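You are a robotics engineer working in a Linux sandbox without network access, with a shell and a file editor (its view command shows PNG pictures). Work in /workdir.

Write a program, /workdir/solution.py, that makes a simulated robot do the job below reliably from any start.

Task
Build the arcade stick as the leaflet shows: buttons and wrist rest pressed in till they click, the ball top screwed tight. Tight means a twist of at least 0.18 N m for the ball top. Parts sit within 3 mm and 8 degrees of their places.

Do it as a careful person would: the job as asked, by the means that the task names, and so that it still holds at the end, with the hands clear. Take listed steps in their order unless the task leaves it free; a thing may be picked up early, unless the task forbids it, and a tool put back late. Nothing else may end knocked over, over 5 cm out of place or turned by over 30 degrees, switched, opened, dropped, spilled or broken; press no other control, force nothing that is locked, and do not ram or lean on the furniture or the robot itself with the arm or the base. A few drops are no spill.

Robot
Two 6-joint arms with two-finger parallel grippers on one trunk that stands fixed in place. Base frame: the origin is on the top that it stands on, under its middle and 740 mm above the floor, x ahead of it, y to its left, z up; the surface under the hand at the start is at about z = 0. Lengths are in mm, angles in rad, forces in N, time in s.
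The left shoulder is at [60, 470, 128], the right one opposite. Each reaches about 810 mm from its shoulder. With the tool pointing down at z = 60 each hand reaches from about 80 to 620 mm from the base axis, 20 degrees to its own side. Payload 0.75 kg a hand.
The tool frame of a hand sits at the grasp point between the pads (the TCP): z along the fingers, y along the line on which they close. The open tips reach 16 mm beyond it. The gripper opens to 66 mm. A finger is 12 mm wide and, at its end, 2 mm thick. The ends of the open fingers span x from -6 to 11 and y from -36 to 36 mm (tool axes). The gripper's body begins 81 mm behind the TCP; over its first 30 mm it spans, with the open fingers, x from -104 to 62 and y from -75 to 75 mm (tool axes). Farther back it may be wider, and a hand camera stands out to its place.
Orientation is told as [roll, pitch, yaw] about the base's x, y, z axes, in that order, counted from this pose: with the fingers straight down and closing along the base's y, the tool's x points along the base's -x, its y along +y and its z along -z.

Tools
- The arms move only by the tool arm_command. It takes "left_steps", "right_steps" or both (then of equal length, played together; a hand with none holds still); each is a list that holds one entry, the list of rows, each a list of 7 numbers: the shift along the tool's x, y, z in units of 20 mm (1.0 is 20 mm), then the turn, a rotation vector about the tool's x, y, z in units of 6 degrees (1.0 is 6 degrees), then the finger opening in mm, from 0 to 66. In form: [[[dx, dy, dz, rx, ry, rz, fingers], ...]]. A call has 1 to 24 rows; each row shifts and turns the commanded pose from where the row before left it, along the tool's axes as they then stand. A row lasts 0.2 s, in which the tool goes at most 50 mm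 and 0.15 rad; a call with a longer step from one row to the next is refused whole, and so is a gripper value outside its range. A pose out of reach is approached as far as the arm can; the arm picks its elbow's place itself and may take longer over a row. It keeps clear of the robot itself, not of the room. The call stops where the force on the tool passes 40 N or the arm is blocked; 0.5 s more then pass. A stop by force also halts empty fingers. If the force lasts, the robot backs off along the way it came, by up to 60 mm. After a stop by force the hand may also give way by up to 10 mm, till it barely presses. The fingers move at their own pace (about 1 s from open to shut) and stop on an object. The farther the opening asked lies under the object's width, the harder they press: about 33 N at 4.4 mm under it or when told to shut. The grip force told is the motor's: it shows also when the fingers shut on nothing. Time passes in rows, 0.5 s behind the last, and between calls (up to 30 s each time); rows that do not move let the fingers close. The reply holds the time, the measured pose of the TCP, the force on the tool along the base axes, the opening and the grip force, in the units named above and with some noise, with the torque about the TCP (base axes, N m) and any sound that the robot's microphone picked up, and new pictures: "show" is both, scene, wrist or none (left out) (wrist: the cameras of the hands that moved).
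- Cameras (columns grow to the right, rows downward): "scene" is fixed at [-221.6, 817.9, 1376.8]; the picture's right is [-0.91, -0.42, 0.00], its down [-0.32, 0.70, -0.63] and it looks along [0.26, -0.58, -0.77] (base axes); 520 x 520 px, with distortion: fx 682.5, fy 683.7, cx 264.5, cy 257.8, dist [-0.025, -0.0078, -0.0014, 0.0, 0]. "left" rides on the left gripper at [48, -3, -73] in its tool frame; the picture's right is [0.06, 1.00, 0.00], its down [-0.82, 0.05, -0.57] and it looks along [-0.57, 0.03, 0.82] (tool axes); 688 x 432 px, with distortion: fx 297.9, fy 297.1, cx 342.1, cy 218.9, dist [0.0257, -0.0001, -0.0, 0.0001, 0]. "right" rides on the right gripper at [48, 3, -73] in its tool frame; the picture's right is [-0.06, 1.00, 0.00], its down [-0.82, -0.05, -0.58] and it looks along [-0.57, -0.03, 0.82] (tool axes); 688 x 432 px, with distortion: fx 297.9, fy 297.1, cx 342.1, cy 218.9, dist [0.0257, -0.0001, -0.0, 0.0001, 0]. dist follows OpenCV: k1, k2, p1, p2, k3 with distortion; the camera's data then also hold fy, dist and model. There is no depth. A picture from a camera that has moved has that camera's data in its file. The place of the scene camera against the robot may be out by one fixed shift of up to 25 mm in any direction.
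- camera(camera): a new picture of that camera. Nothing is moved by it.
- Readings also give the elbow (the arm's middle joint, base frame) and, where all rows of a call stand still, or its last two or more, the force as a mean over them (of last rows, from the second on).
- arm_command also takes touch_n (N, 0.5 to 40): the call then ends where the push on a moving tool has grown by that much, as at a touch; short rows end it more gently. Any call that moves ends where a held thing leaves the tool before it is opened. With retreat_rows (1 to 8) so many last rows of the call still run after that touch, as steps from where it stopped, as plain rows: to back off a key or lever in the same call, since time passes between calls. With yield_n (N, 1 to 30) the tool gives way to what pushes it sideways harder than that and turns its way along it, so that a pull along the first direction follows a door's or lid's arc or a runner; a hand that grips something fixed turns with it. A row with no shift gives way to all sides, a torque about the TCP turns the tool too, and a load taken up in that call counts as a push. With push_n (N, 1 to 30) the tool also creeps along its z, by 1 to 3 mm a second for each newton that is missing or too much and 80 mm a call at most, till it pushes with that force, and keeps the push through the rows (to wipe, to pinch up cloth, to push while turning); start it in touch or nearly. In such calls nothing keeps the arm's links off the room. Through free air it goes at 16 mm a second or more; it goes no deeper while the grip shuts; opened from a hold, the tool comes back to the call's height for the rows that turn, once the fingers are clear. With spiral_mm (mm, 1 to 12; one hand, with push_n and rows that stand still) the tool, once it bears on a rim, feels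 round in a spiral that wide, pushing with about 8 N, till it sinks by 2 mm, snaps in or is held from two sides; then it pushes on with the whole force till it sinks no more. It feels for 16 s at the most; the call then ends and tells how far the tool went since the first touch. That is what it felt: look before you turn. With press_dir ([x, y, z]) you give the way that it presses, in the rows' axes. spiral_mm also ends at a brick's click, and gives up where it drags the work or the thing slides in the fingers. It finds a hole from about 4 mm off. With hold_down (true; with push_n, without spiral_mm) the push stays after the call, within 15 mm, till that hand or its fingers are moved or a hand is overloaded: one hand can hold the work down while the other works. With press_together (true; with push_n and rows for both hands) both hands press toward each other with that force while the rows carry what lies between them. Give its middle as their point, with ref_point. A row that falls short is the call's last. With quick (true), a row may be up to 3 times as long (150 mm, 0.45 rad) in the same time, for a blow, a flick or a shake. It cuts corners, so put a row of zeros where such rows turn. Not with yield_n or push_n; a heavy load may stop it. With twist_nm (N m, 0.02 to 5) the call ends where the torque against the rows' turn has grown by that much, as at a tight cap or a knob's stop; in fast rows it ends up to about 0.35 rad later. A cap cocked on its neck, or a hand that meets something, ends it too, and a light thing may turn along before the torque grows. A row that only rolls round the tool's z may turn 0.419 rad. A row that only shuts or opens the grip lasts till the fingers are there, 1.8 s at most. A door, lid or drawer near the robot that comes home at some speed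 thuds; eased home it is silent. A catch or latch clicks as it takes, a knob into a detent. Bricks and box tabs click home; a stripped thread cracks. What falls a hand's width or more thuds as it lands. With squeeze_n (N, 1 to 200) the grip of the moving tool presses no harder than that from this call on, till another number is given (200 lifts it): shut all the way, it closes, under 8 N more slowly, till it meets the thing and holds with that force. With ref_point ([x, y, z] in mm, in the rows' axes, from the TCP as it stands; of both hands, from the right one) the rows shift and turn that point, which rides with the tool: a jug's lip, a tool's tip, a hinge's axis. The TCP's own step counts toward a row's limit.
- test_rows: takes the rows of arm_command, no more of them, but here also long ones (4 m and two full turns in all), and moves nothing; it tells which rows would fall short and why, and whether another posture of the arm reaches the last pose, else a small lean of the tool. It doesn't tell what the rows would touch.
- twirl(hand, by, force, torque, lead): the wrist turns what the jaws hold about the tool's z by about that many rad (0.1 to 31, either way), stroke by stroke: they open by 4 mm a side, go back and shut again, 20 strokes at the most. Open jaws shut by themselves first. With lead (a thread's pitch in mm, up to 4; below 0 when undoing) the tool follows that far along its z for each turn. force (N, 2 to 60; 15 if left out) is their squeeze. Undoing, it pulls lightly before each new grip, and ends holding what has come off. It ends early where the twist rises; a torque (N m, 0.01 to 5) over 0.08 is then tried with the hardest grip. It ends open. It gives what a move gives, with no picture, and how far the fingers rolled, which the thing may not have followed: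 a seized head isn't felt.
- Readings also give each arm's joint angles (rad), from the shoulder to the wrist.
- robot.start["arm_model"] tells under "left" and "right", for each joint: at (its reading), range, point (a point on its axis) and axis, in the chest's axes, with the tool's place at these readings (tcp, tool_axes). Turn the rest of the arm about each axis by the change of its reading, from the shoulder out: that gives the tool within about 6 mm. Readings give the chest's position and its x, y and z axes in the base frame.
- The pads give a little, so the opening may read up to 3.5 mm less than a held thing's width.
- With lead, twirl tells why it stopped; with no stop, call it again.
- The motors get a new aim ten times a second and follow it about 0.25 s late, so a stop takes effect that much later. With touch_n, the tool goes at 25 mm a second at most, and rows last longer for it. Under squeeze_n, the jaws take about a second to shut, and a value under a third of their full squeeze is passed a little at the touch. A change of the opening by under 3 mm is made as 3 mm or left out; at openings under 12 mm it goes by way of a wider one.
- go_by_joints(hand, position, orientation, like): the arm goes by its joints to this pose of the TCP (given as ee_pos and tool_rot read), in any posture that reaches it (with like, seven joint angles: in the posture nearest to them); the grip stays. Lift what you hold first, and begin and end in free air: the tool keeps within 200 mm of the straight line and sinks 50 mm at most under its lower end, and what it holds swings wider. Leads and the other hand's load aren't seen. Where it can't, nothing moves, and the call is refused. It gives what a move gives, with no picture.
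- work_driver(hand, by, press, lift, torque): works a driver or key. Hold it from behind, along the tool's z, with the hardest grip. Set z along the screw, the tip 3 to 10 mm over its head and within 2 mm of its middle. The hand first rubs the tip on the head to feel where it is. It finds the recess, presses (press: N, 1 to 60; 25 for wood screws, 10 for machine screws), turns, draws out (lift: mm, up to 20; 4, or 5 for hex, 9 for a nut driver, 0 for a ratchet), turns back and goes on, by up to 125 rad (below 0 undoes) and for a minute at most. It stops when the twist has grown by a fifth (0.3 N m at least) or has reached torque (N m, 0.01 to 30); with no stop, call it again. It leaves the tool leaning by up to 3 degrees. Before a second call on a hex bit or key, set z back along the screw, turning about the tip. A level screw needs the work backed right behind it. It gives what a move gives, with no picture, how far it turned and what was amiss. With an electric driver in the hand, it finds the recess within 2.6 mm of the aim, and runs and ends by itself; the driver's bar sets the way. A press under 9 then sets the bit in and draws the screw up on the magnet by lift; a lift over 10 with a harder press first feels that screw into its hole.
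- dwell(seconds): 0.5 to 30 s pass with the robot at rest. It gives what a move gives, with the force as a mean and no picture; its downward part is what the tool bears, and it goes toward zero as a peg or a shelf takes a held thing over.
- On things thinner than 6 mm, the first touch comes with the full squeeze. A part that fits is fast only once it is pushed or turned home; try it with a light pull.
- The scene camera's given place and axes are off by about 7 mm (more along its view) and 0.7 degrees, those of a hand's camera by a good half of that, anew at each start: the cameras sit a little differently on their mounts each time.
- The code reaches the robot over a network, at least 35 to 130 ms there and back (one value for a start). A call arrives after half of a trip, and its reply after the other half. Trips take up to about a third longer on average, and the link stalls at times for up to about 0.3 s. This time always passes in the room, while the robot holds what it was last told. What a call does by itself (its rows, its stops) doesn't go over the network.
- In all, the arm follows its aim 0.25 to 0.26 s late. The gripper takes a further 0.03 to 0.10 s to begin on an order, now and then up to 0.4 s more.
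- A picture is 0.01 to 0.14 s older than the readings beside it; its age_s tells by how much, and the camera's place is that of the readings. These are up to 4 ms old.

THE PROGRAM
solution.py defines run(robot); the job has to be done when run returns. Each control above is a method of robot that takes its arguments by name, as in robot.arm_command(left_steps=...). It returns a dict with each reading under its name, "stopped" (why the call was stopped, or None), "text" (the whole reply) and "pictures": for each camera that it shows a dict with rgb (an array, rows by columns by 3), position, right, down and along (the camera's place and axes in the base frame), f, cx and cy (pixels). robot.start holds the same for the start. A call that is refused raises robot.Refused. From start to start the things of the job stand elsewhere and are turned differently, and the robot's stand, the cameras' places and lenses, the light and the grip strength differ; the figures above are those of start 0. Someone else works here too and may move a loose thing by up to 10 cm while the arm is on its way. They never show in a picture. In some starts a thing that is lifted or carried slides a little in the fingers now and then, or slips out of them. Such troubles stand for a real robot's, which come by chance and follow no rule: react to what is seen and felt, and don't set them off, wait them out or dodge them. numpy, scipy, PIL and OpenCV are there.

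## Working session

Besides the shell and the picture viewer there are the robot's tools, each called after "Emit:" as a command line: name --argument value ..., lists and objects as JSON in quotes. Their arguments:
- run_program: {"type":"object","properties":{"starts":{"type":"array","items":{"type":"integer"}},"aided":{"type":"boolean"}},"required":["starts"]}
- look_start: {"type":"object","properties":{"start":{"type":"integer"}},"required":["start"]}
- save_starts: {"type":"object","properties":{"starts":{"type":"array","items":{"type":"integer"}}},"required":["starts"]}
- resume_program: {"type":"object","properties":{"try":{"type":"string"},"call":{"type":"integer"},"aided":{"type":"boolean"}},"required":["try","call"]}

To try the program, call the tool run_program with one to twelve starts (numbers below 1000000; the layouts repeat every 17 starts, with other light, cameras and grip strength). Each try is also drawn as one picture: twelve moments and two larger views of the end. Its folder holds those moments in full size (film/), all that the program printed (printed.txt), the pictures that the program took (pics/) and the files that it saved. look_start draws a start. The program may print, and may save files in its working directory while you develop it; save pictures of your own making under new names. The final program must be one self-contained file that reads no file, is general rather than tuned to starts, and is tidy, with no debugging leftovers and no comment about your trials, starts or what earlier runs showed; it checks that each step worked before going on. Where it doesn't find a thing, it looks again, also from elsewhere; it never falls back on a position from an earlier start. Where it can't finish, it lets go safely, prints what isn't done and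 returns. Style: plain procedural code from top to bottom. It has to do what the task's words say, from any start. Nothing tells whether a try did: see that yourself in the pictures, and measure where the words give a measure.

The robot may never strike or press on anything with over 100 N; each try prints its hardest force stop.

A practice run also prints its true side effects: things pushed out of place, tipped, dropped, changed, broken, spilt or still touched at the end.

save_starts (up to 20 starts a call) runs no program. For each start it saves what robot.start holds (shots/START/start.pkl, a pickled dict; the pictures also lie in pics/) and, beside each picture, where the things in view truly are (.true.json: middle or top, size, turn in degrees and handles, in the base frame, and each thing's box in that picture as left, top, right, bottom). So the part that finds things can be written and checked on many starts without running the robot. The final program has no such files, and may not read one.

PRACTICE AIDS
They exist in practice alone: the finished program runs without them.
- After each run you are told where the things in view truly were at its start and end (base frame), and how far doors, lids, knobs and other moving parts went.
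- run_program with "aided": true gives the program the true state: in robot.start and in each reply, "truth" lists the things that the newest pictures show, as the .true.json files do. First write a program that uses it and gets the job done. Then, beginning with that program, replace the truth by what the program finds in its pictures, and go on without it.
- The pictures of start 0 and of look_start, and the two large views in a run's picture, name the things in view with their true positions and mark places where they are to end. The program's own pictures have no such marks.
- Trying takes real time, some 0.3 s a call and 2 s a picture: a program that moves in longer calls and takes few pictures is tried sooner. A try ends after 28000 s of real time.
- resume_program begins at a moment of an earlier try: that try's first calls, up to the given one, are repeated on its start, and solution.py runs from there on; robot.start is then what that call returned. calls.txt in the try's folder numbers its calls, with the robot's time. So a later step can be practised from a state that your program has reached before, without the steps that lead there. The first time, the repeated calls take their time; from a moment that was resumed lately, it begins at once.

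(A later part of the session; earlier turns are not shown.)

```bash
cd /workdir && ls dev dev/src runs && wc -l dev/src/*.py
```

```text
dev:
base.py
build.sh
cal1.py
cal2.py
cal3.py
cal4.py
cal5.py
cal6.py
cal7.py
cal8.py
h_survey.py
mont.py
src
t1.py
t2.py
t3.py
t4.py
t5.py

dev/src:
10_geometry.py
20_arm.py
30_camera.py
40_case.py
60_survey.py

runs:
002_start1
003_start3
005_start9
006_start1
006_start12
007_start1
008_start1
009_start0
010_start0
010_start4
   96 dev/src/10_geometry.py
  167 dev/src/20_arm.py
  142 dev/src/30_camera.py
  168 dev/src/40_case.py
  108 dev/src/60_survey.py
  681 total
```

```bash
cd /workdir && cat dev/src/10_geometry.py dev/src/20_arm.py dev/src/30_camera.py
```

```text
"""Builds the arcade stick as its leaflet shows.

The arms' readings are degrees off, so both arms are first calibrated against the case with their
hand cameras. Each part is then found, taken, measured in the fingers, set in its place and checked.
Lengths are in mm and angles in rad. Poses are 4 x 4 matrices in the base frame unless named otherwise.
"""
import cv2
import numpy as np
from scipy.ndimage import map_coordinates
from scipy.optimize import least_squares
from scipy.spatial.transform import Rotation

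UP = np.array([0.0, 0.0, 1.0])
TOOL_DOWN = np.diag([-1.0, 1.0, -1.0])


class Unfinished(Exception):
    """A step of the job that cannot be done."""


# ---------------------------------------------------------------- geometry

def turn(vector):
    return cv2.Rodrigues(np.asarray(vector, float))[0]


def turn_vector(matrix):
    return Rotation.from_matrix(matrix).as_rotvec()


def pose(position=(0, 0, 0), axes=np.eye(3)):
    result = np.eye(4)
    result[:3, :3], result[:3, 3] = axes, position
    return result


def inverse(frame):
    return pose(-frame[:3, :3].T @ frame[:3, 3], frame[:3, :3].T)


def carry(frame, points):
    """Points given in a frame, told in its parent."""
    return np.asarray(points, float) @ frame[:3, :3].T + frame[:3, 3]


def shifted(frame, by):
    return pose(by) @ frame


def nudged(frame, change):
    """The frame shifted by change[:3] and turned about its origin by change[3:] degrees."""
    return pose(frame[:3, 3] + change[:3], turn(np.radians(change[3:])) @ frame[:3, :3])


def flat_pose(x, y, z, yaw):
    return pose((x, y, z), turn(UP * yaw))


def yaw_of(frame):
    return np.arctan2(frame[1, 0], frame[0, 0])


def tool_axes(yaw, pitch=0.0, roll=0.0):
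    return Rotation.from_euler("xyz", [roll, pitch, yaw]).as_matrix() @ TOOL_DOWN


def unit(vectors):
    return vectors / (np.linalg.norm(vectors, axis=-1, keepdims=True) + 1e-12)


def square(columns):
    left, _, right = np.linalg.svd(np.column_stack(columns))
    return left @ right


def turn_onto(start, end):
    """The shortest turn that takes one direction to another."""
    axis = np.cross(start, end)
    if np.linalg.norm(axis) < 1e-9:
        axis = np.cross(start, np.eye(3)[np.argmin(np.abs(start))])
    return turn(unit(axis) * angle_between(start, end))


def angle_between(one, other):
    return np.arccos(np.clip(unit(one) @ unit(other), -1, 1))


def wrapped(angle):
    return (angle + np.pi) % (2 * np.pi) - np.pi


def spokes(count):
    angles = np.arange(count) * 2 * np.pi / count
    return np.column_stack([np.cos(angles), np.sin(angles), np.zeros(count)])


# ---------------------------------------------------------------- arms

JOINTS = [0, 1, 3, 4, 5, 6]
WRIST = 200.0
REACH = 584.0
TRAVEL_HEIGHT = 150.0
OPEN = 66.0


def make_arm(robot, name):
    start = robot.start
    model, picture = start["arm_model"][name], start["pictures"][name]
    chest = np.array(start["chest position"], float)
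    arm = {
        "robot": robot, "name": name, "grip": OPEN, "offsets": np.zeros(6), "gains": np.ones(3),
        "axes": unit(np.array(model["axis"], float)[JOINTS]),
        "points": np.array(model["point"], float)[JOINTS] + chest,
        "at": np.array(model["at"], float)[JOINTS],
        "range": np.array(model["range"], float)[JOINTS],
        "home": pose(model["tcp"] + chest, square(model["tool_axes"])),
        # How far the command leads each joint as it moves down (row 0) and up (row 1) its range.
        "lead": np.array([[-2, -20, -15, -3, -3, 0], [2, -3, -1, 2, 4, 5]]) / 1000,
    }
    take_reading(arm, start)
    camera = pose(picture["position"], square([picture["right"], picture["down"], picture["along"]]))
    arm["given_mount"] = arm["mount"] = inverse(arm["read"]) @ camera
    arm["aim"] = arm["joints"] + arm["lead"].mean(axis=0)
    return arm


def forward(arm, joints):
    """The tool's pose at these joint angles, and its Jacobian."""
    frame, axes, points = np.eye(4), np.empty((6, 3)), np.empty((6, 3))
    for i, (axis, point) in enumerate(zip(arm["axes"], arm["points"])):
        axes[i], points[i] = frame[:3, :3] @ axis, carry(frame, point)
        spin = turn(axis * (joints[i] - arm["at"][i]))
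        frame = frame @ pose(point - spin @ point, spin)
    frame = frame @ arm["home"]
    return frame, np.vstack([np.cross(axes, frame[:3, 3] - points).T, axes.T])


def solve_joints(arm, goal, joints):
    joints = np.array(joints, float)
    for _ in range(25):
        frame, jacobian = forward(arm, joints)
        miss = np.r_[goal[:3, 3] - frame[:3, 3], turn_vector(goal[:3, :3] @ frame[:3, :3].T)]
        step = np.linalg.lstsq(jacobian, miss, rcond=None)[0]
        joints += step * min(1.0, 0.5 / (np.abs(step).max() + 1e-12))
        if np.abs(step).max() < 1e-5:
            return joints
    return None


def posture(arm, goal):
    """The joint readings that put the tool truly at a pose, or None where it is out of reach."""
    reach = goal[:3, 3] - WRIST * goal[:3, 2] - arm["points"][1]
    if np.linalg.norm(reach) > REACH:
        return None
    side = arm["axes"][0][2]
    heading = np.arctan2(reach[1], reach[0])
    yaw = np.arctan2(-goal[0, 1], goal[1, 1])
    joints = solve_joints(arm, goal, [side * heading, 0.2, 1.5, 0.0, 1.4, side * wrapped(heading - yaw)])
    if joints is None:
        return None
    joints = wrapped(joints - arm["offsets"])
    inside = (joints > arm["range"][:, 0] + 0.15) & (joints < arm["range"][:, 1] - 0.15)
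    return joints if inside.all() and joints[4] > 0.2 and abs(joints[3]) < 1.7 else None


def take_reading(arm, reply):
    name = arm["name"]
    roll, pitch, yaw = reply[name + "_tool_rot"]
    arm["read"] = pose(reply[name + "_ee_pos"], tool_axes(yaw, pitch, roll))
    rough = np.array(reply[name + "_joint angles"], float)[JOINTS]
    fine = solve_joints(arm, arm["read"], rough)
    arm["joints"] = fine if fine is not None and np.abs(fine - rough).max() < 0.02 else rough
    arm["width"] = reply[name + "_width"]
    arm["force"] = np.array(reply.get(name + "_mean force", reply[name + "_wrist_force"]), float)
    arm["reply"] = reply


def tool_pose(arm):
    """Where the tool truly is."""
    return forward(arm, arm["joints"] + arm["offsets"])[0]


def rows_along(frames, grip):
    rows = []
    for before, after in zip(frames, frames[1:]):
        step = inverse(before) @ after
        rows.append([*step[:3, 3] / 20, *np.degrees(turn_vector(step[:3, :3])) / 6, grip])
    return [[float(value) for value in row] for row in rows]


def path_between(arm, start, end, stride):
    """Poses from one set of joint angles to another: straight for the tool, never round a joint's stop."""
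    first, last = forward(arm, start)[0][:3, 3], forward(arm, end)[0][:3, 3]
    count = int(max(1, np.ceil(np.linalg.norm(last - first) / stride)))
    while True:
        frames = [pose(first + share * (last - first), forward(arm, start + share * (end - start))[0][:3, :3])
                  for share in np.linspace(0, 1, count + 1)]
        turns = [np.linalg.norm(turn_vector(a[:3, :3].T @ b[:3, :3])) for a, b in zip(frames, frames[1:])]
        if max(turns) < 0.14:
            return frames
        count = max(count + 1, int(count * max(turns) / 0.14))


def send(arm, rows, **options):
    """Plays rows; tells whether they all ran."""
    for first in range(0, len(rows), 24):
        reply = arm["robot"].arm_command(**{arm["name"] + "_steps": [rows[first:first + 24]]}, **options)
        take_reading(arm, reply)
        if reply["stopped"] or "approached as far as" in reply["text"]:
            arm["aim"] = arm["joints"].copy()
            return False
    return True


def still_rows(arm, count):
    return [[0.0] * 6 + [float(arm["grip"])] for _ in range(count)]


def aim_for(arm, goal):
    """The joint command that brings each joint to rest at its goal against its friction."""
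    gap, lead = goal - arm["joints"], arm["aim"] - arm["joints"]
    down, up = arm["lead"]
    near = np.abs(gap) < 0.012
    lead = np.where(gap > 0, np.where(near, np.maximum(lead, up), up), np.where(near, np.minimum(lead, down), down))
    return np.where(np.abs(gap) < 0.0008, arm["aim"], goal + lead)


def move(arm, goal, stride=40.0, **options):
    """Takes the tool straight to a true pose; tells whether nothing stopped it."""
    joints = posture(arm, goal)
    if joints is None:
        return False
    before, aim = arm["joints"], aim_for(arm, joints)
    rows = rows_along(path_between(arm, arm["aim"], aim, stride), arm["grip"])
    arm["aim"] = aim
    if not send(arm, rows + still_rows(arm, 1), **options):
        return False
    for i, moved in enumerate(arm["joints"] - before):
        if 0.004 < abs(moved) < 0.2:
            way = int(moved > 0)
            arm["lead"][way, i] += 0.3 * np.clip(aim[i] - arm["joints"][i] - arm["lead"][way, i], -0.01, 0.01)
    return True


def renew_aim(arm):
    """Makes the commanded pose known again after a call that left it open. Only in free air."""
    aim = arm["joints"] + arm["lead"].mean(axis=0)
    frame = forward(arm, aim)[0]
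    angles = Rotation.from_matrix(frame[:3, :3] @ TOOL_DOWN).as_euler("xyz")
    try:
        take_reading(arm, arm["robot"].go_by_joints(
            hand=arm["name"], position=frame[:3, 3].tolist(), orientation=angles.tolist(),
            like=np.insert(aim, 2, 0.0).tolist()))
    except arm["robot"].Refused:
        return
    arm["aim"] = aim


def set_grip(arm, opening, **options):
    arm["grip"] = float(np.clip(opening, 0, OPEN))
    send(arm, still_rows(arm, 3), **options)


# ---------------------------------------------------------------- pictures

# Corners of one finger in the tool frame, y counted outward from the inner face of its tip.
TIP_FRONT, TIP_REAR, TIP_OUTER = (8.1, 0.0, 15.8), (-1.5, 0.0, 15.8), (8.1, 2.7, 15.8)
FINGER_FRONT, FINGER_REAR = (15.65, 17.0, -20.0), (-17.6, 4.4, -30.0)


def make_view(arm, picture):
    return {"arm": arm, "picture": picture, "joints": arm["joints"], "width": arm["width"],
            "tool": tool_pose(arm), "camera": tool_pose(arm) @ arm["mount"], "mount": arm["mount"]}


def look(arm):
    reply = arm["robot"].camera(camera=arm["name"])
    return make_view(arm, reply["pictures"][arm["name"]])


def project(view, points, camera=None):
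    picture = view["picture"]
    camera = view["camera"] if camera is None else camera
    local = (np.reshape(points, (-1, 3)) - camera[:3, 3]) @ camera[:3, :3]
    x, y = (local[:, :2] / np.maximum(local[:, 2:], 1e-3)).T
    k1, k2, p1, p2 = picture["dist"][:4]
    r2 = np.minimum(x * x + y * y, 4.0)
    scale = 1 + k1 * r2 + k2 * r2 * r2
    pixels = np.column_stack([(x * scale + 2 * p1 * x * y + p2 * r2) * picture["f"] + picture["cx"],
                              (y * scale + 2 * p2 * x * y + p1 * r2) * picture["fy"] + picture["cy"]])
    pixels[local[:, 2] < 1] = -1e4
    return np.clip(pixels, -1e4, 1e4)


def rays(view, pixels):
    picture = view["picture"]
    lens = np.array([[picture["f"], 0, picture["cx"]], [0, picture["fy"], picture["cy"]], [0, 0, 1]])
    flat = cv2.undistortPoints(np.reshape(pixels, (-1, 1, 2)).astype(float), lens, np.array(picture["dist"], float))
    return unit(np.column_stack([flat[:, 0], np.ones(len(flat))])) @ view["camera"][:3, :3].T


def at_height(view, pixels, height):
    """Where the rays through these pixels meet a level plane."""
    ways, eye = rays(view, pixels), view["camera"][:3, 3]
    return eye + ways * ((height - eye[2]) / np.minimum(ways[:, 2], -0.02))[:, None]


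def finger_edges(width):
    """Points on the fingers' outline in the tool frame, each edge's direction, and its side."""
    points, tangents = [], []
    for side in (1, -1):
        for start, end, count, sense in ((TIP_OUTER, FINGER_FRONT, 14, 1), (TIP_REAR, FINGER_REAR, 14, -1),
                                         (TIP_FRONT, TIP_REAR, 4, -1)):
            start, end = (np.add(corner, (0, width / 2, 0)) * (1, side, 1) for corner in (start, end))
            points.append(start + np.linspace(0.15, 0.85, count)[:, None] * (end - start))
            tangents.append(np.tile(unit(end - start) * sense * side, (count, 1)))
    return np.vstack(points), np.vstack(tangents)


def clear_of_fingers(view, margin=3):
    """Mask of the pixels that the fingers do not cover."""
    mask = np.ones(view["picture"]["rgb"].shape[:2], np.uint8)
    front, rear = np.subtract(FINGER_FRONT, TIP_OUTER), np.subtract(FINGER_REAR, TIP_REAR)
    blade = [TIP_FRONT, TIP_REAR, TIP_REAR + 2.0 * rear, (10, 60, -66), TIP_OUTER + 2.2 * front, TIP_OUTER]
    knuckle = [(26 + 9.5 * x, y, -59 + 10.5 * z) for x, z, _ in spokes(12) for y in (5, 27)]
    for side in (1, -1):
        for corners in (blade, knuckle):
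            points = (np.array(corners, float) + (0, view["width"] / 2, 0)) * (1, side, 1)
            pixels = project(view, points, view["mount"])
            hull = cv2.convexHull(np.round(pixels[pixels[:, 0] > -1e4]).astype(np.int32))
            cv2.fillConvexPoly(mask, hull, 0)
    return cv2.erode(mask, np.ones((2 * margin + 1,) * 2, np.uint8)) > 0


def inside(mask, pixels, border=2):
    columns, rows = np.round(pixels).astype(int).T
    within = (columns >= border) & (rows >= border) & (columns < mask.shape[1] - border) & (rows < mask.shape[0] - border)
    return within & mask[np.where(within, rows, 0), np.where(within, columns, 0)]


def colours(view):
    """The picture, lightly smoothed, with the camera's colour cast taken out."""
    return cv2.GaussianBlur(view["picture"]["rgb"].astype(np.float32), (0, 0), 0.7) * view["arm"]["gains"].astype(np.float32)


def sample(image, pixels):
    return map_coordinates(image, [pixels[..., 1], pixels[..., 0]], order=1, mode="nearest")


def edge_normals(view, points, tangents, camera=None):
    """Pixels of edge points and the unit normals there, to the left of each tangent in the picture."""
    pixels = project(view, points, camera)
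    along = unit(project(view, points + 0.3 * tangents, camera) - pixels)
    return pixels, np.column_stack([along[:, 1], -along[:, 0]])


def rises(image, pixels, normals, offsets):
    """How steeply an image rises along each normal at each of the offsets."""
    spots = pixels[:, None] + normals[:, None] * np.broadcast_to(offsets, (len(pixels), np.shape(offsets)[-1]))[..., None]
    return sample(image, spots + 0.8 * normals[:, None]) - sample(image, spots - 0.8 * normals[:, None])


def peaks(strength, offsets):
    """For each row of strengths the offset of its best peak, near peaks preferred, and its height."""
    rows, last = np.arange(len(strength)), len(offsets) - 2
    best = np.argmax(strength * np.exp(-0.8 * (offsets / offsets[-1]) ** 2), axis=1)
    for _ in range(3):
        best = np.clip(best, 1, last)
        best += np.argmax([strength[rows, best + step] for step in (-1, 0, 1)], axis=0) - 1
    real = (best >= 1) & (best <= last)
    best = np.clip(best, 1, last)
    before, top, after = (strength[rows, best + step] for step in (-1, 0, 1))
    shift = np.clip(0.5 * (before - after) / np.minimum(before - 2 * top + after, -1e-9), -1, 1)
    return offsets[best] + shift * (offsets[1] - offsets[0]), np.where(real, top, 0.0)


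def misses(view, edges, camera=None, frame=None):
    """Distances in pixels from model points to the picture's edges that were matched to them."""
    points, found, normals = edges
    points = points if frame is None else carry(frame, points)
    return ((project(view, points, camera) - found) * normals).sum(axis=1)


def robust_fit(errors, priors, start, scale):
    """Least squares that outliers among the errors do not sway."""
    values = np.array(start, float)
    for _ in range(4):
        error = errors(values)
        weights = np.r_[1 / np.sqrt(1 + (error / scale) ** 2), np.ones(len(priors(values)))]
        now = np.r_[error, priors(values)]
        slopes = np.column_stack([(np.r_[errors(values + step), priors(values + step)] - now) / 0.01
                                  for step in 0.01 * np.eye(len(values))])
        values -= np.linalg.lstsq(slopes * weights[:, None], now * weights, rcond=None)[0]
    return values


def level_map(view, image, height, corner, shape, cell_size):
    """An image laid out on a level plane, rows along y and columns along x, and where it is known."""
    ys, xs = np.mgrid[:shape[0], :shape[1]] * cell_size
    pixels = project(view, np.stack([xs + corner[0], ys + corner[1], np.full(shape, height)], axis=-1))
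    known = inside(clear_of_fingers(view, 6), pixels).reshape(shape)
    pixels = pixels.reshape(*shape, 2).astype(np.float32)
    return cv2.remap(image, pixels[..., 0], pixels[..., 1], cv2.INTER_LINEAR), known
```

```bash
cd /workdir && cat dev/src/40_case.py dev/src/60_survey.py dev/h_survey.py dev/build.sh
```

```text
# ---------------------------------------------------------------- the case

# The case's frame lies in the middle of its top, x along its length with the lever on the left.
CASE_TOP = 48.0
CASE_HALF = np.array([130.0, 90.0])
LEVER = np.array([-78.0, 8.0, 0.0])
RECESS = np.array([0.0, -66.0, 0.0])
# The leaflet's buttons in its order: colour, place and radius of the hole.
BUTTONS = [("white", (-45, 67), 12), ("green", (-8, 67), 12),
           ("blue", (20, 16), 15), ("yellow", (54, 30), 15), ("red", (91, 30), 15),
           ("red", (14, -22), 15), ("blue", (49, -8), 15), ("yellow", (86, -8), 15)]


def case_edges():
    """Edges on the case's top: points, directions to their brighter side, and what they belong to."""
    points, normals, names = [], [], []

    def circle(name, centre, radius, count, sense):
        points.append(np.r_[centre[:2], 0] + radius * spokes(count))
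        normals.append(sense * spokes(count))
        names.extend([name] * count)

    def outline(name, corners, spacing, sense, trim):
        for start, end in zip(corners, np.roll(corners, -1, axis=0)):
            count = max(2, int(np.linalg.norm(end - start) / spacing))
            points.append(start + np.linspace(trim, 1 - trim, count)[:, None] * (end - start))
            normals.append(np.tile(sense * np.cross(unit(end - start), UP), (count, 1)))
            names.extend([name] * count)

    corners = np.array([(-1, -1, 0), (1, -1, 0), (1, 1, 0), (-1, 1, 0)], float)
    for index, (_, place, radius) in enumerate(BUTTONS):
        circle(f"hole {index}", place, radius - 0.22, 24, 1)
    circle("ring", LEVER, 38.8, 48, 1)
    circle("ring", LEVER, 40.9, 48, -1)
    for way in spokes(8):
        across = 4 * np.cross(UP, way)
        outline("mark", LEVER + np.array([27.4 * way - across, 36.4 * way, 27.4 * way + across]), 9, -1, 0.35)
    for corner in corners:
        circle("mark", corner * (119.2, 79.2, 0), 2.95, 6, -1)
    outline("recess", RECESS + corners * (99.9, 14.95, 0), 6, 1, 0.06)
    outline("rim", corners * np.r_[CASE_HALF, 0], 8, 1, 0.09)
    return np.vstack(points), np.vstack(normals), np.array(names)


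def fit_case(view, case, searches, filled=(), hidden=None):
    """Fits the case's edges from a guess of its pose; gives the pose, the matched edges and their share."""
    image = colours(view)
    shade, orange = np.sqrt(image.mean(axis=2)) / 4, (image[..., 0] - image[..., 2]) / 80
    clear = clear_of_fingers(view) if hidden is None else clear_of_fingers(view) & ~hidden
    points, bright, names = case_edges()
    eye = carry(inverse(case), view["camera"][:3, 3])
    usable = ~np.isin(names, filled) & ~((names == "rim") & (((eye - points) * bright).sum(axis=1) > 0))
    points, bright, names = points[usable], bright[usable], names[usable]
    pivot = pose(carry(inverse(case), view["tool"][:3, 3]) * (1, 1, 0))
    guess, change = case @ pivot, np.zeros(6)

    def placed(values):
        return nudged(guess, values) @ inverse(pivot)

    for search in searches:
        case = placed(change)
        pixels, normals = edge_normals(view, carry(case, points), np.cross(bright, UP) @ case[:3, :3].T)
        offsets = np.arange(-search, search + 0.1, 0.5)
        strength = np.where((names == "ring")[:, None], rises(orange, pixels, normals, offsets),
                            rises(shade, pixels, normals, offsets))
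        offset, height = peaks(strength, offsets)
        shown = inside(clear, pixels)
        good = shown & (height > 0.05)
        edges = (points[good], (pixels + normals * offset[:, None])[good], normals[good])
        change = robust_fit(lambda values: misses(view, edges, frame=placed(values)),
                            lambda values: values * (0.1 if search > 4 else 0.3), change, max(search / 6, 0.35))
    close = np.abs(misses(view, edges, frame=placed(change))) < 0.8
    return placed(change), tuple(part[close] for part in edges), close.sum() / max(shown.sum(), 1)


def guess_case(views):
    """A rough pose of the case: a dark slab with an orange ring, sought in the views laid out level."""
    size, corner, shape = 3.0, np.array([-150.0, -650.0]), (330, 290)
    dark, ring = np.zeros((2, *shape), np.float32)
    for view in views:
        image, known = level_map(view, colours(view), CASE_TOP, corner, shape, size)
        red, green, blue = image.transpose(2, 0, 1) + 4
        dark += known * np.where(blue > 0.88 * red, np.where(green < 170, 1.0, 0.0), -1.0)
        thin = cv2.morphologyEx((red - green) / (red + green), cv2.MORPH_TOPHAT, np.ones((4, 4), np.uint8))
        ring += known * np.clip(thin - 0.04, 0, 0.1) * 10
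    ys, xs = (np.mgrid[:131, :131] - 65) * size
    best = (-np.inf, None)
    for yaw in np.radians(np.arange(0, 360, 4)):
        along, across = xs * np.cos(yaw) + ys * np.sin(yaw), ys * np.cos(yaw) - xs * np.sin(yaw)
        beyond = np.maximum(np.abs(along) - CASE_HALF[0], np.abs(across) - CASE_HALF[1])
        slab = np.where(beyond < 0, 1.0, np.where(beyond < 25, -1.0, 0.0))
        circle = 6 * np.exp(-0.5 * ((np.hypot(along - LEVER[0], across - LEVER[1]) - 40) / 12) ** 2)
        score = (cv2.matchTemplate(dark, slab.astype(np.float32), cv2.TM_CCORR)
                 + cv2.matchTemplate(ring, circle.astype(np.float32), cv2.TM_CCORR))
        _, top, _, spot = cv2.minMaxLoc(score)
        if top > best[0]:
            best = (top, flat_pose(*(corner + (np.array(spot) + 65) * size), CASE_TOP, yaw))
    return best[1]


def seek_case(view, case, filled=()):
    """Fits the case where its guessed pose or the camera's may be far out; None if it is not seen."""
    tool = pose(view["tool"][:3, 3])
    tries = [np.zeros(6)] + [sign * step for step in np.diag([14, 14, 0, 4, 4, 6])[[0, 1, 3, 4, 5]] for sign in (1, -1)]
    for change in tries:
        fit = fit_case(view, nudged(tool, change) @ inverse(tool) @ case, (24, 18, 12, 8, 5, 3, 2, 2), filled)
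        if fit[2] > 0.6 and len(fit[1][0]) > 130:
            return fit
    return None


def find_finger_edges(view, search):
    points, tangents = finger_edges(view["width"])
    pixels, normals = edge_normals(view, points, tangents, view["mount"])
    offsets = np.arange(-search, search + 0.1, 0.5)
    offset, height = peaks(rises(np.sqrt(colours(view).mean(axis=2)) / 4, pixels, normals, offsets), offsets)
    good = (height > 0.3) & inside(np.ones(view["picture"]["rgb"].shape[:2], bool), pixels)
    return points[good], (pixels + normals * offset[:, None])[good], normals[good]


def renew_views(views):
    for view in views:
        view["mount"] = view["arm"]["mount"]
        view["tool"] = forward(view["arm"], view["joints"] + view["arm"]["offsets"])[0]
        view["camera"] = view["tool"] @ view["mount"]


def calibrate_mount(arm, views):
    """Finds where the camera sits on the hand from the fingers' outline."""
    shift = np.zeros(3)
    for search in (36, 24, 14, 8, 4, 2):
        for view in views:
            view["fingers"] = find_finger_edges(view, search)
        shift = robust_fit(lambda by: np.concatenate([misses(view, view["fingers"], shifted(arm["given_mount"], by))
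                                                      for view in views]),
                           lambda by: by / 2, shift, max(search / 5, 0.4))
        arm["mount"] = shifted(arm["given_mount"], shift)
        renew_views(views)


def calibrate(arms, views, case):
    """Finds the joints' offsets, the cameras' mounts and the case's pose that explain all matched edges."""
    def unpack(values):
        mounts = {arm["name"]: (np.radians(part[:6]), nudged(arm["given_mount"], part[6:]))
                  for arm, part in zip(arms, values[3:].reshape(-1, 12))}
        return flat_pose(values[0], values[1], CASE_TOP, np.radians(values[2])), mounts

    def errors(values):
        frame, mounts = unpack(values)
        result = [values[3:] / np.tile([3, 1.5, 1.5, 3, 3, 3, 4, 4, 4, 0.3, 0.3, 0.3], len(arms))]
        for view in views:
            offsets, mount = mounts[view["arm"]["name"]]
            result.append(misses(view, view["fingers"], mount) / 2)
            if "edges" in view:
                camera = forward(view["arm"], view["joints"] + offsets)[0] @ mount
                result.append(misses(view, view["edges"], camera, frame) / 2.5)
        return np.concatenate(result)

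    start = [case[0, 3], case[1, 3], np.degrees(yaw_of(case))]
    for arm in arms:
        start += [*np.degrees(arm["offsets"]), *(arm["mount"] - arm["given_mount"])[:3, 3], 0, 0, 0]
    case, mounts = unpack(least_squares(errors, start, loss="soft_l1", f_scale=0.5, max_nfev=30).x)
    for arm in arms:
        arm["offsets"], arm["mount"] = mounts[arm["name"]]
    renew_views(views)
    return case


# ---------------------------------------------------------------- looking round

# Places of the tool (x, y, z, yaw, pitch) from which each camera surveys its part of the table.
LOOKOUTS = {
    "right": [(320, -400, 260, -0.2, 0.35), (350, -250, 250, 0.0, 0.25), (260, -220, 270, 0.0, 0.35),
              (170, -270, 270, 0.1, 0.45), (160, -110, 220, 0.7, 0.3), (330, -130, 210, 0.5, 0.15)],
    "left": [(400, 150, 220, -0.3, 0.1), (290, 110, 250, 0.0, 0.3), (170, 130, 260, -0.3, 0.35)],
}
# Ways of looking at the case (yaw, pitch, roll) that bring all joints into play.
CASE_LOOKS = {
    "right": [(-0.4, 0.1, 0.0), (0.5, 0.55, 0.0), (1.6, 0.1, 0.2), (0.7, -0.1, -0.2)],
    "left": [(-0.9, 0.0, 0.15), (-1.9, -0.1, 0.0), (-1.4, 0.2, -0.15), (-1.2, -0.3, 0.0)],
}
PARKING = {"right": (250, -470, 250), "left": (280, 400, 260)}


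def park(arm):
    rise(arm)
    move(arm, pose(PARKING[arm["name"]], tool_axes(0.0)))


def rise(arm, height=TRAVEL_HEIGHT):
    """Lifts the tool, drawing it toward its shoulder where it could not otherwise get so high."""
    frame = tool_pose(arm)
    if frame[2, 3] > height - 15:
        return
    inward = unit((arm["points"][1] - frame[:3, 3]) * (1, 1, 0))
    for back in range(0, 200, 10):
        goal = shifted(frame, UP * (height - frame[2, 3]) + back * inward)
        if posture(arm, goal) is not None:
            move(arm, goal, 25)
            return


def facing(arm, spot, axes, distance):
    """The tool's pose with these axes at which its camera looks at a spot from a distance."""
    return pose(spot - axes @ (arm["mount"][:3, 3] + distance * arm["mount"][:3, 2]), axes)


def sweep(arm):
    views = []
    rise(arm)
    for x, y, z, yaw, pitch in LOOKOUTS[arm["name"]]:
        if move(arm, pose((x, y, z), tool_axes(yaw, pitch))):
            views.append(look(arm))
    return views


def balance_colours(arm, views):
    """Takes the camera's colour cast from the wood of the table."""
    seen = []
    for view in views:
        image, known = level_map(view, view["picture"]["rgb"], 0.0, (80, -500), (65, 37), 10)
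        seen.append(image[known].astype(float))
    seen = np.vstack(seen) + 1
    wood = seen[(seen[:, 0] > 1.1 * seen[:, 2]) & (seen[:, 1] > 0.72 * seen[:, 0]) & (seen[:, 1] > 60)]
    arm["gains"] = np.array([1.13, 1.0, 0.72]) / np.median(wood / wood[:, 1:2], axis=0)


def look_at_case(arm, case):
    views = []
    for yaw, pitch, roll in CASE_LOOKS[arm["name"]]:
        for distance in range(200, 480, 20):
            goal = facing(arm, case[:3, 3] + 25 * np.array([np.cos(yaw), np.sin(yaw), 0]),
                          tool_axes(yaw, pitch, roll), distance)
            x, y, z = goal[:3, 3]
            if z > TRAVEL_HEIGHT - 15 and x < 400 and np.hypot(x, y) > 170 and posture(arm, goal) is not None:
                if move(arm, goal):
                    views.append(look(arm))
                break
    return views


def match_case(arms, views, case):
    """Matches the case's edges in the views, the surest first, calibrating as it goes."""
    for view in sorted(views, key=lambda view: np.linalg.norm(project(view, case[:3, 3]) - (344, 170))):
        if "edges" in view or not inside(np.ones((432, 688), bool), project(view, case[:3, 3]))[0]:
            continue
        fit = seek_case(view, case)
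        if fit is not None:
            view["edges"] = fit[1]
            if not any("edges" in other for other in views if other is not view):
                case = flat_pose(fit[0][0, 3], fit[0][1, 3], CASE_TOP, yaw_of(fit[0]))
            case = calibrate(arms, views, case)
    return case


def survey(right, left):
    """Looks the table over with both hands and calibrates them; gives the views and the case's pose."""
    views, case = [], None
    for arm in (right, left):
        renew_aim(arm)
    park(left)
    for arm in (right, left):
        own = sweep(arm)
        calibrate_mount(arm, own)
        balance_colours(arm, own)
        case = guess_case(own) if case is None else case
        own += look_at_case(arm, case)
        park(arm)
        calibrate_mount(arm, own)
        views += own
        case = match_case([right] if arm is right else [right, left], views, case)
        if sum("edges" in view for view in own) < 2:
            raise Unfinished("the case was not found")
    return views, case


import pickle,time
def strip(views,arms):
    A={a['name']:{k:v for k,v in a.items() if k not in('robot','reply')} for a in arms}
    return [dict(v,arm=A[v['arm']['name']]) for v in views]
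def run(robot):
    right,left=make_arm(robot,'right'),make_arm(robot,'left')
    t=time.process_time()
    views,case=survey(right,left)
    np.set_printoptions(precision=1,suppress=True,linewidth=200)
    print('case',case[:2,3],round(np.degrees(yaw_of(case)),1),'cpu',round(time.process_time()-t),[(len(v['edges'][0]),round(float(np.sqrt(np.mean(misses(v,v['edges'],frame=case)**2))),1)) if 'edges' in v else 0 for v in views])
    pickle.dump((strip(views,(right,left)),case,robot.start.get('truth')),open('log.pkl','wb'))
#!/bin/bash
cd /workdir; cat dev/src/*.py "$@" > solution.py; python3 -m py_compile solution.py && rm -rf __pycache__
```

```bash
cd /workdir && cat runs/010_start0/calls.txt | cut -c1-150 | tail -22; ls runs/010_start0/pics | grep png; cat dev/mont.py; python3 dev/mont.py /tmp/m.png 4 0.55 180 $(ls runs/010_start0/pics/*.png | grep -v 000_)
```

```text
10 10.6 s arm_command
11 10.7 s camera
12 12.5 s arm_command
13 12.6 s camera
14 14.4 s arm_command
15 14.5 s camera
16 17.3 s arm_command
17 17.4 s camera
18 19.8 s arm_command
19 19.9 s camera
20 22.5 s arm_command
21 22.6 s camera
22 25.1 s arm_command
23 25.2 s camera
24 27.6 s arm_command
25 31.8 s arm_command
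26 31.9 s camera
27 33.5 s arm_command
28 33.6 s camera
29 35.2 s arm_command
30 35.3 s camera
31 37.9 s arm_command
000_left.png
000_right.png
000_scene.png
006_right.png
008_right.png
010_right.png
012_right.png
015_right.png
017_right.png
019_right.png
022_right.png
024_right.png
027_right.png
031_left.png
033_left.png
035_left.png
import sys
from PIL import Image
# usage: mont.py out cols scale rot files...
out,cols,scale,rot=sys.argv[1],int(sys.argv[2]),float(sys.argv[3]),int(sys.argv[4])
ims=[Image.open(f).convert('RGB').rotate(rot) for f in sys.argv[5:]]
ims=[i.resize((int(i.width*scale),int(i.height*scale)),Image.LANCZOS) for i in ims]
w=max(i.width for i in ims);h=max(i.height for i in ims)
m=Image.new('RGB',(w*cols,h*((len(ims)+cols-1)//cols)))
for k,i in enumerate(ims): m.paste(i,(w*(k%cols),h*(k//cols)))
m.save(out)
```

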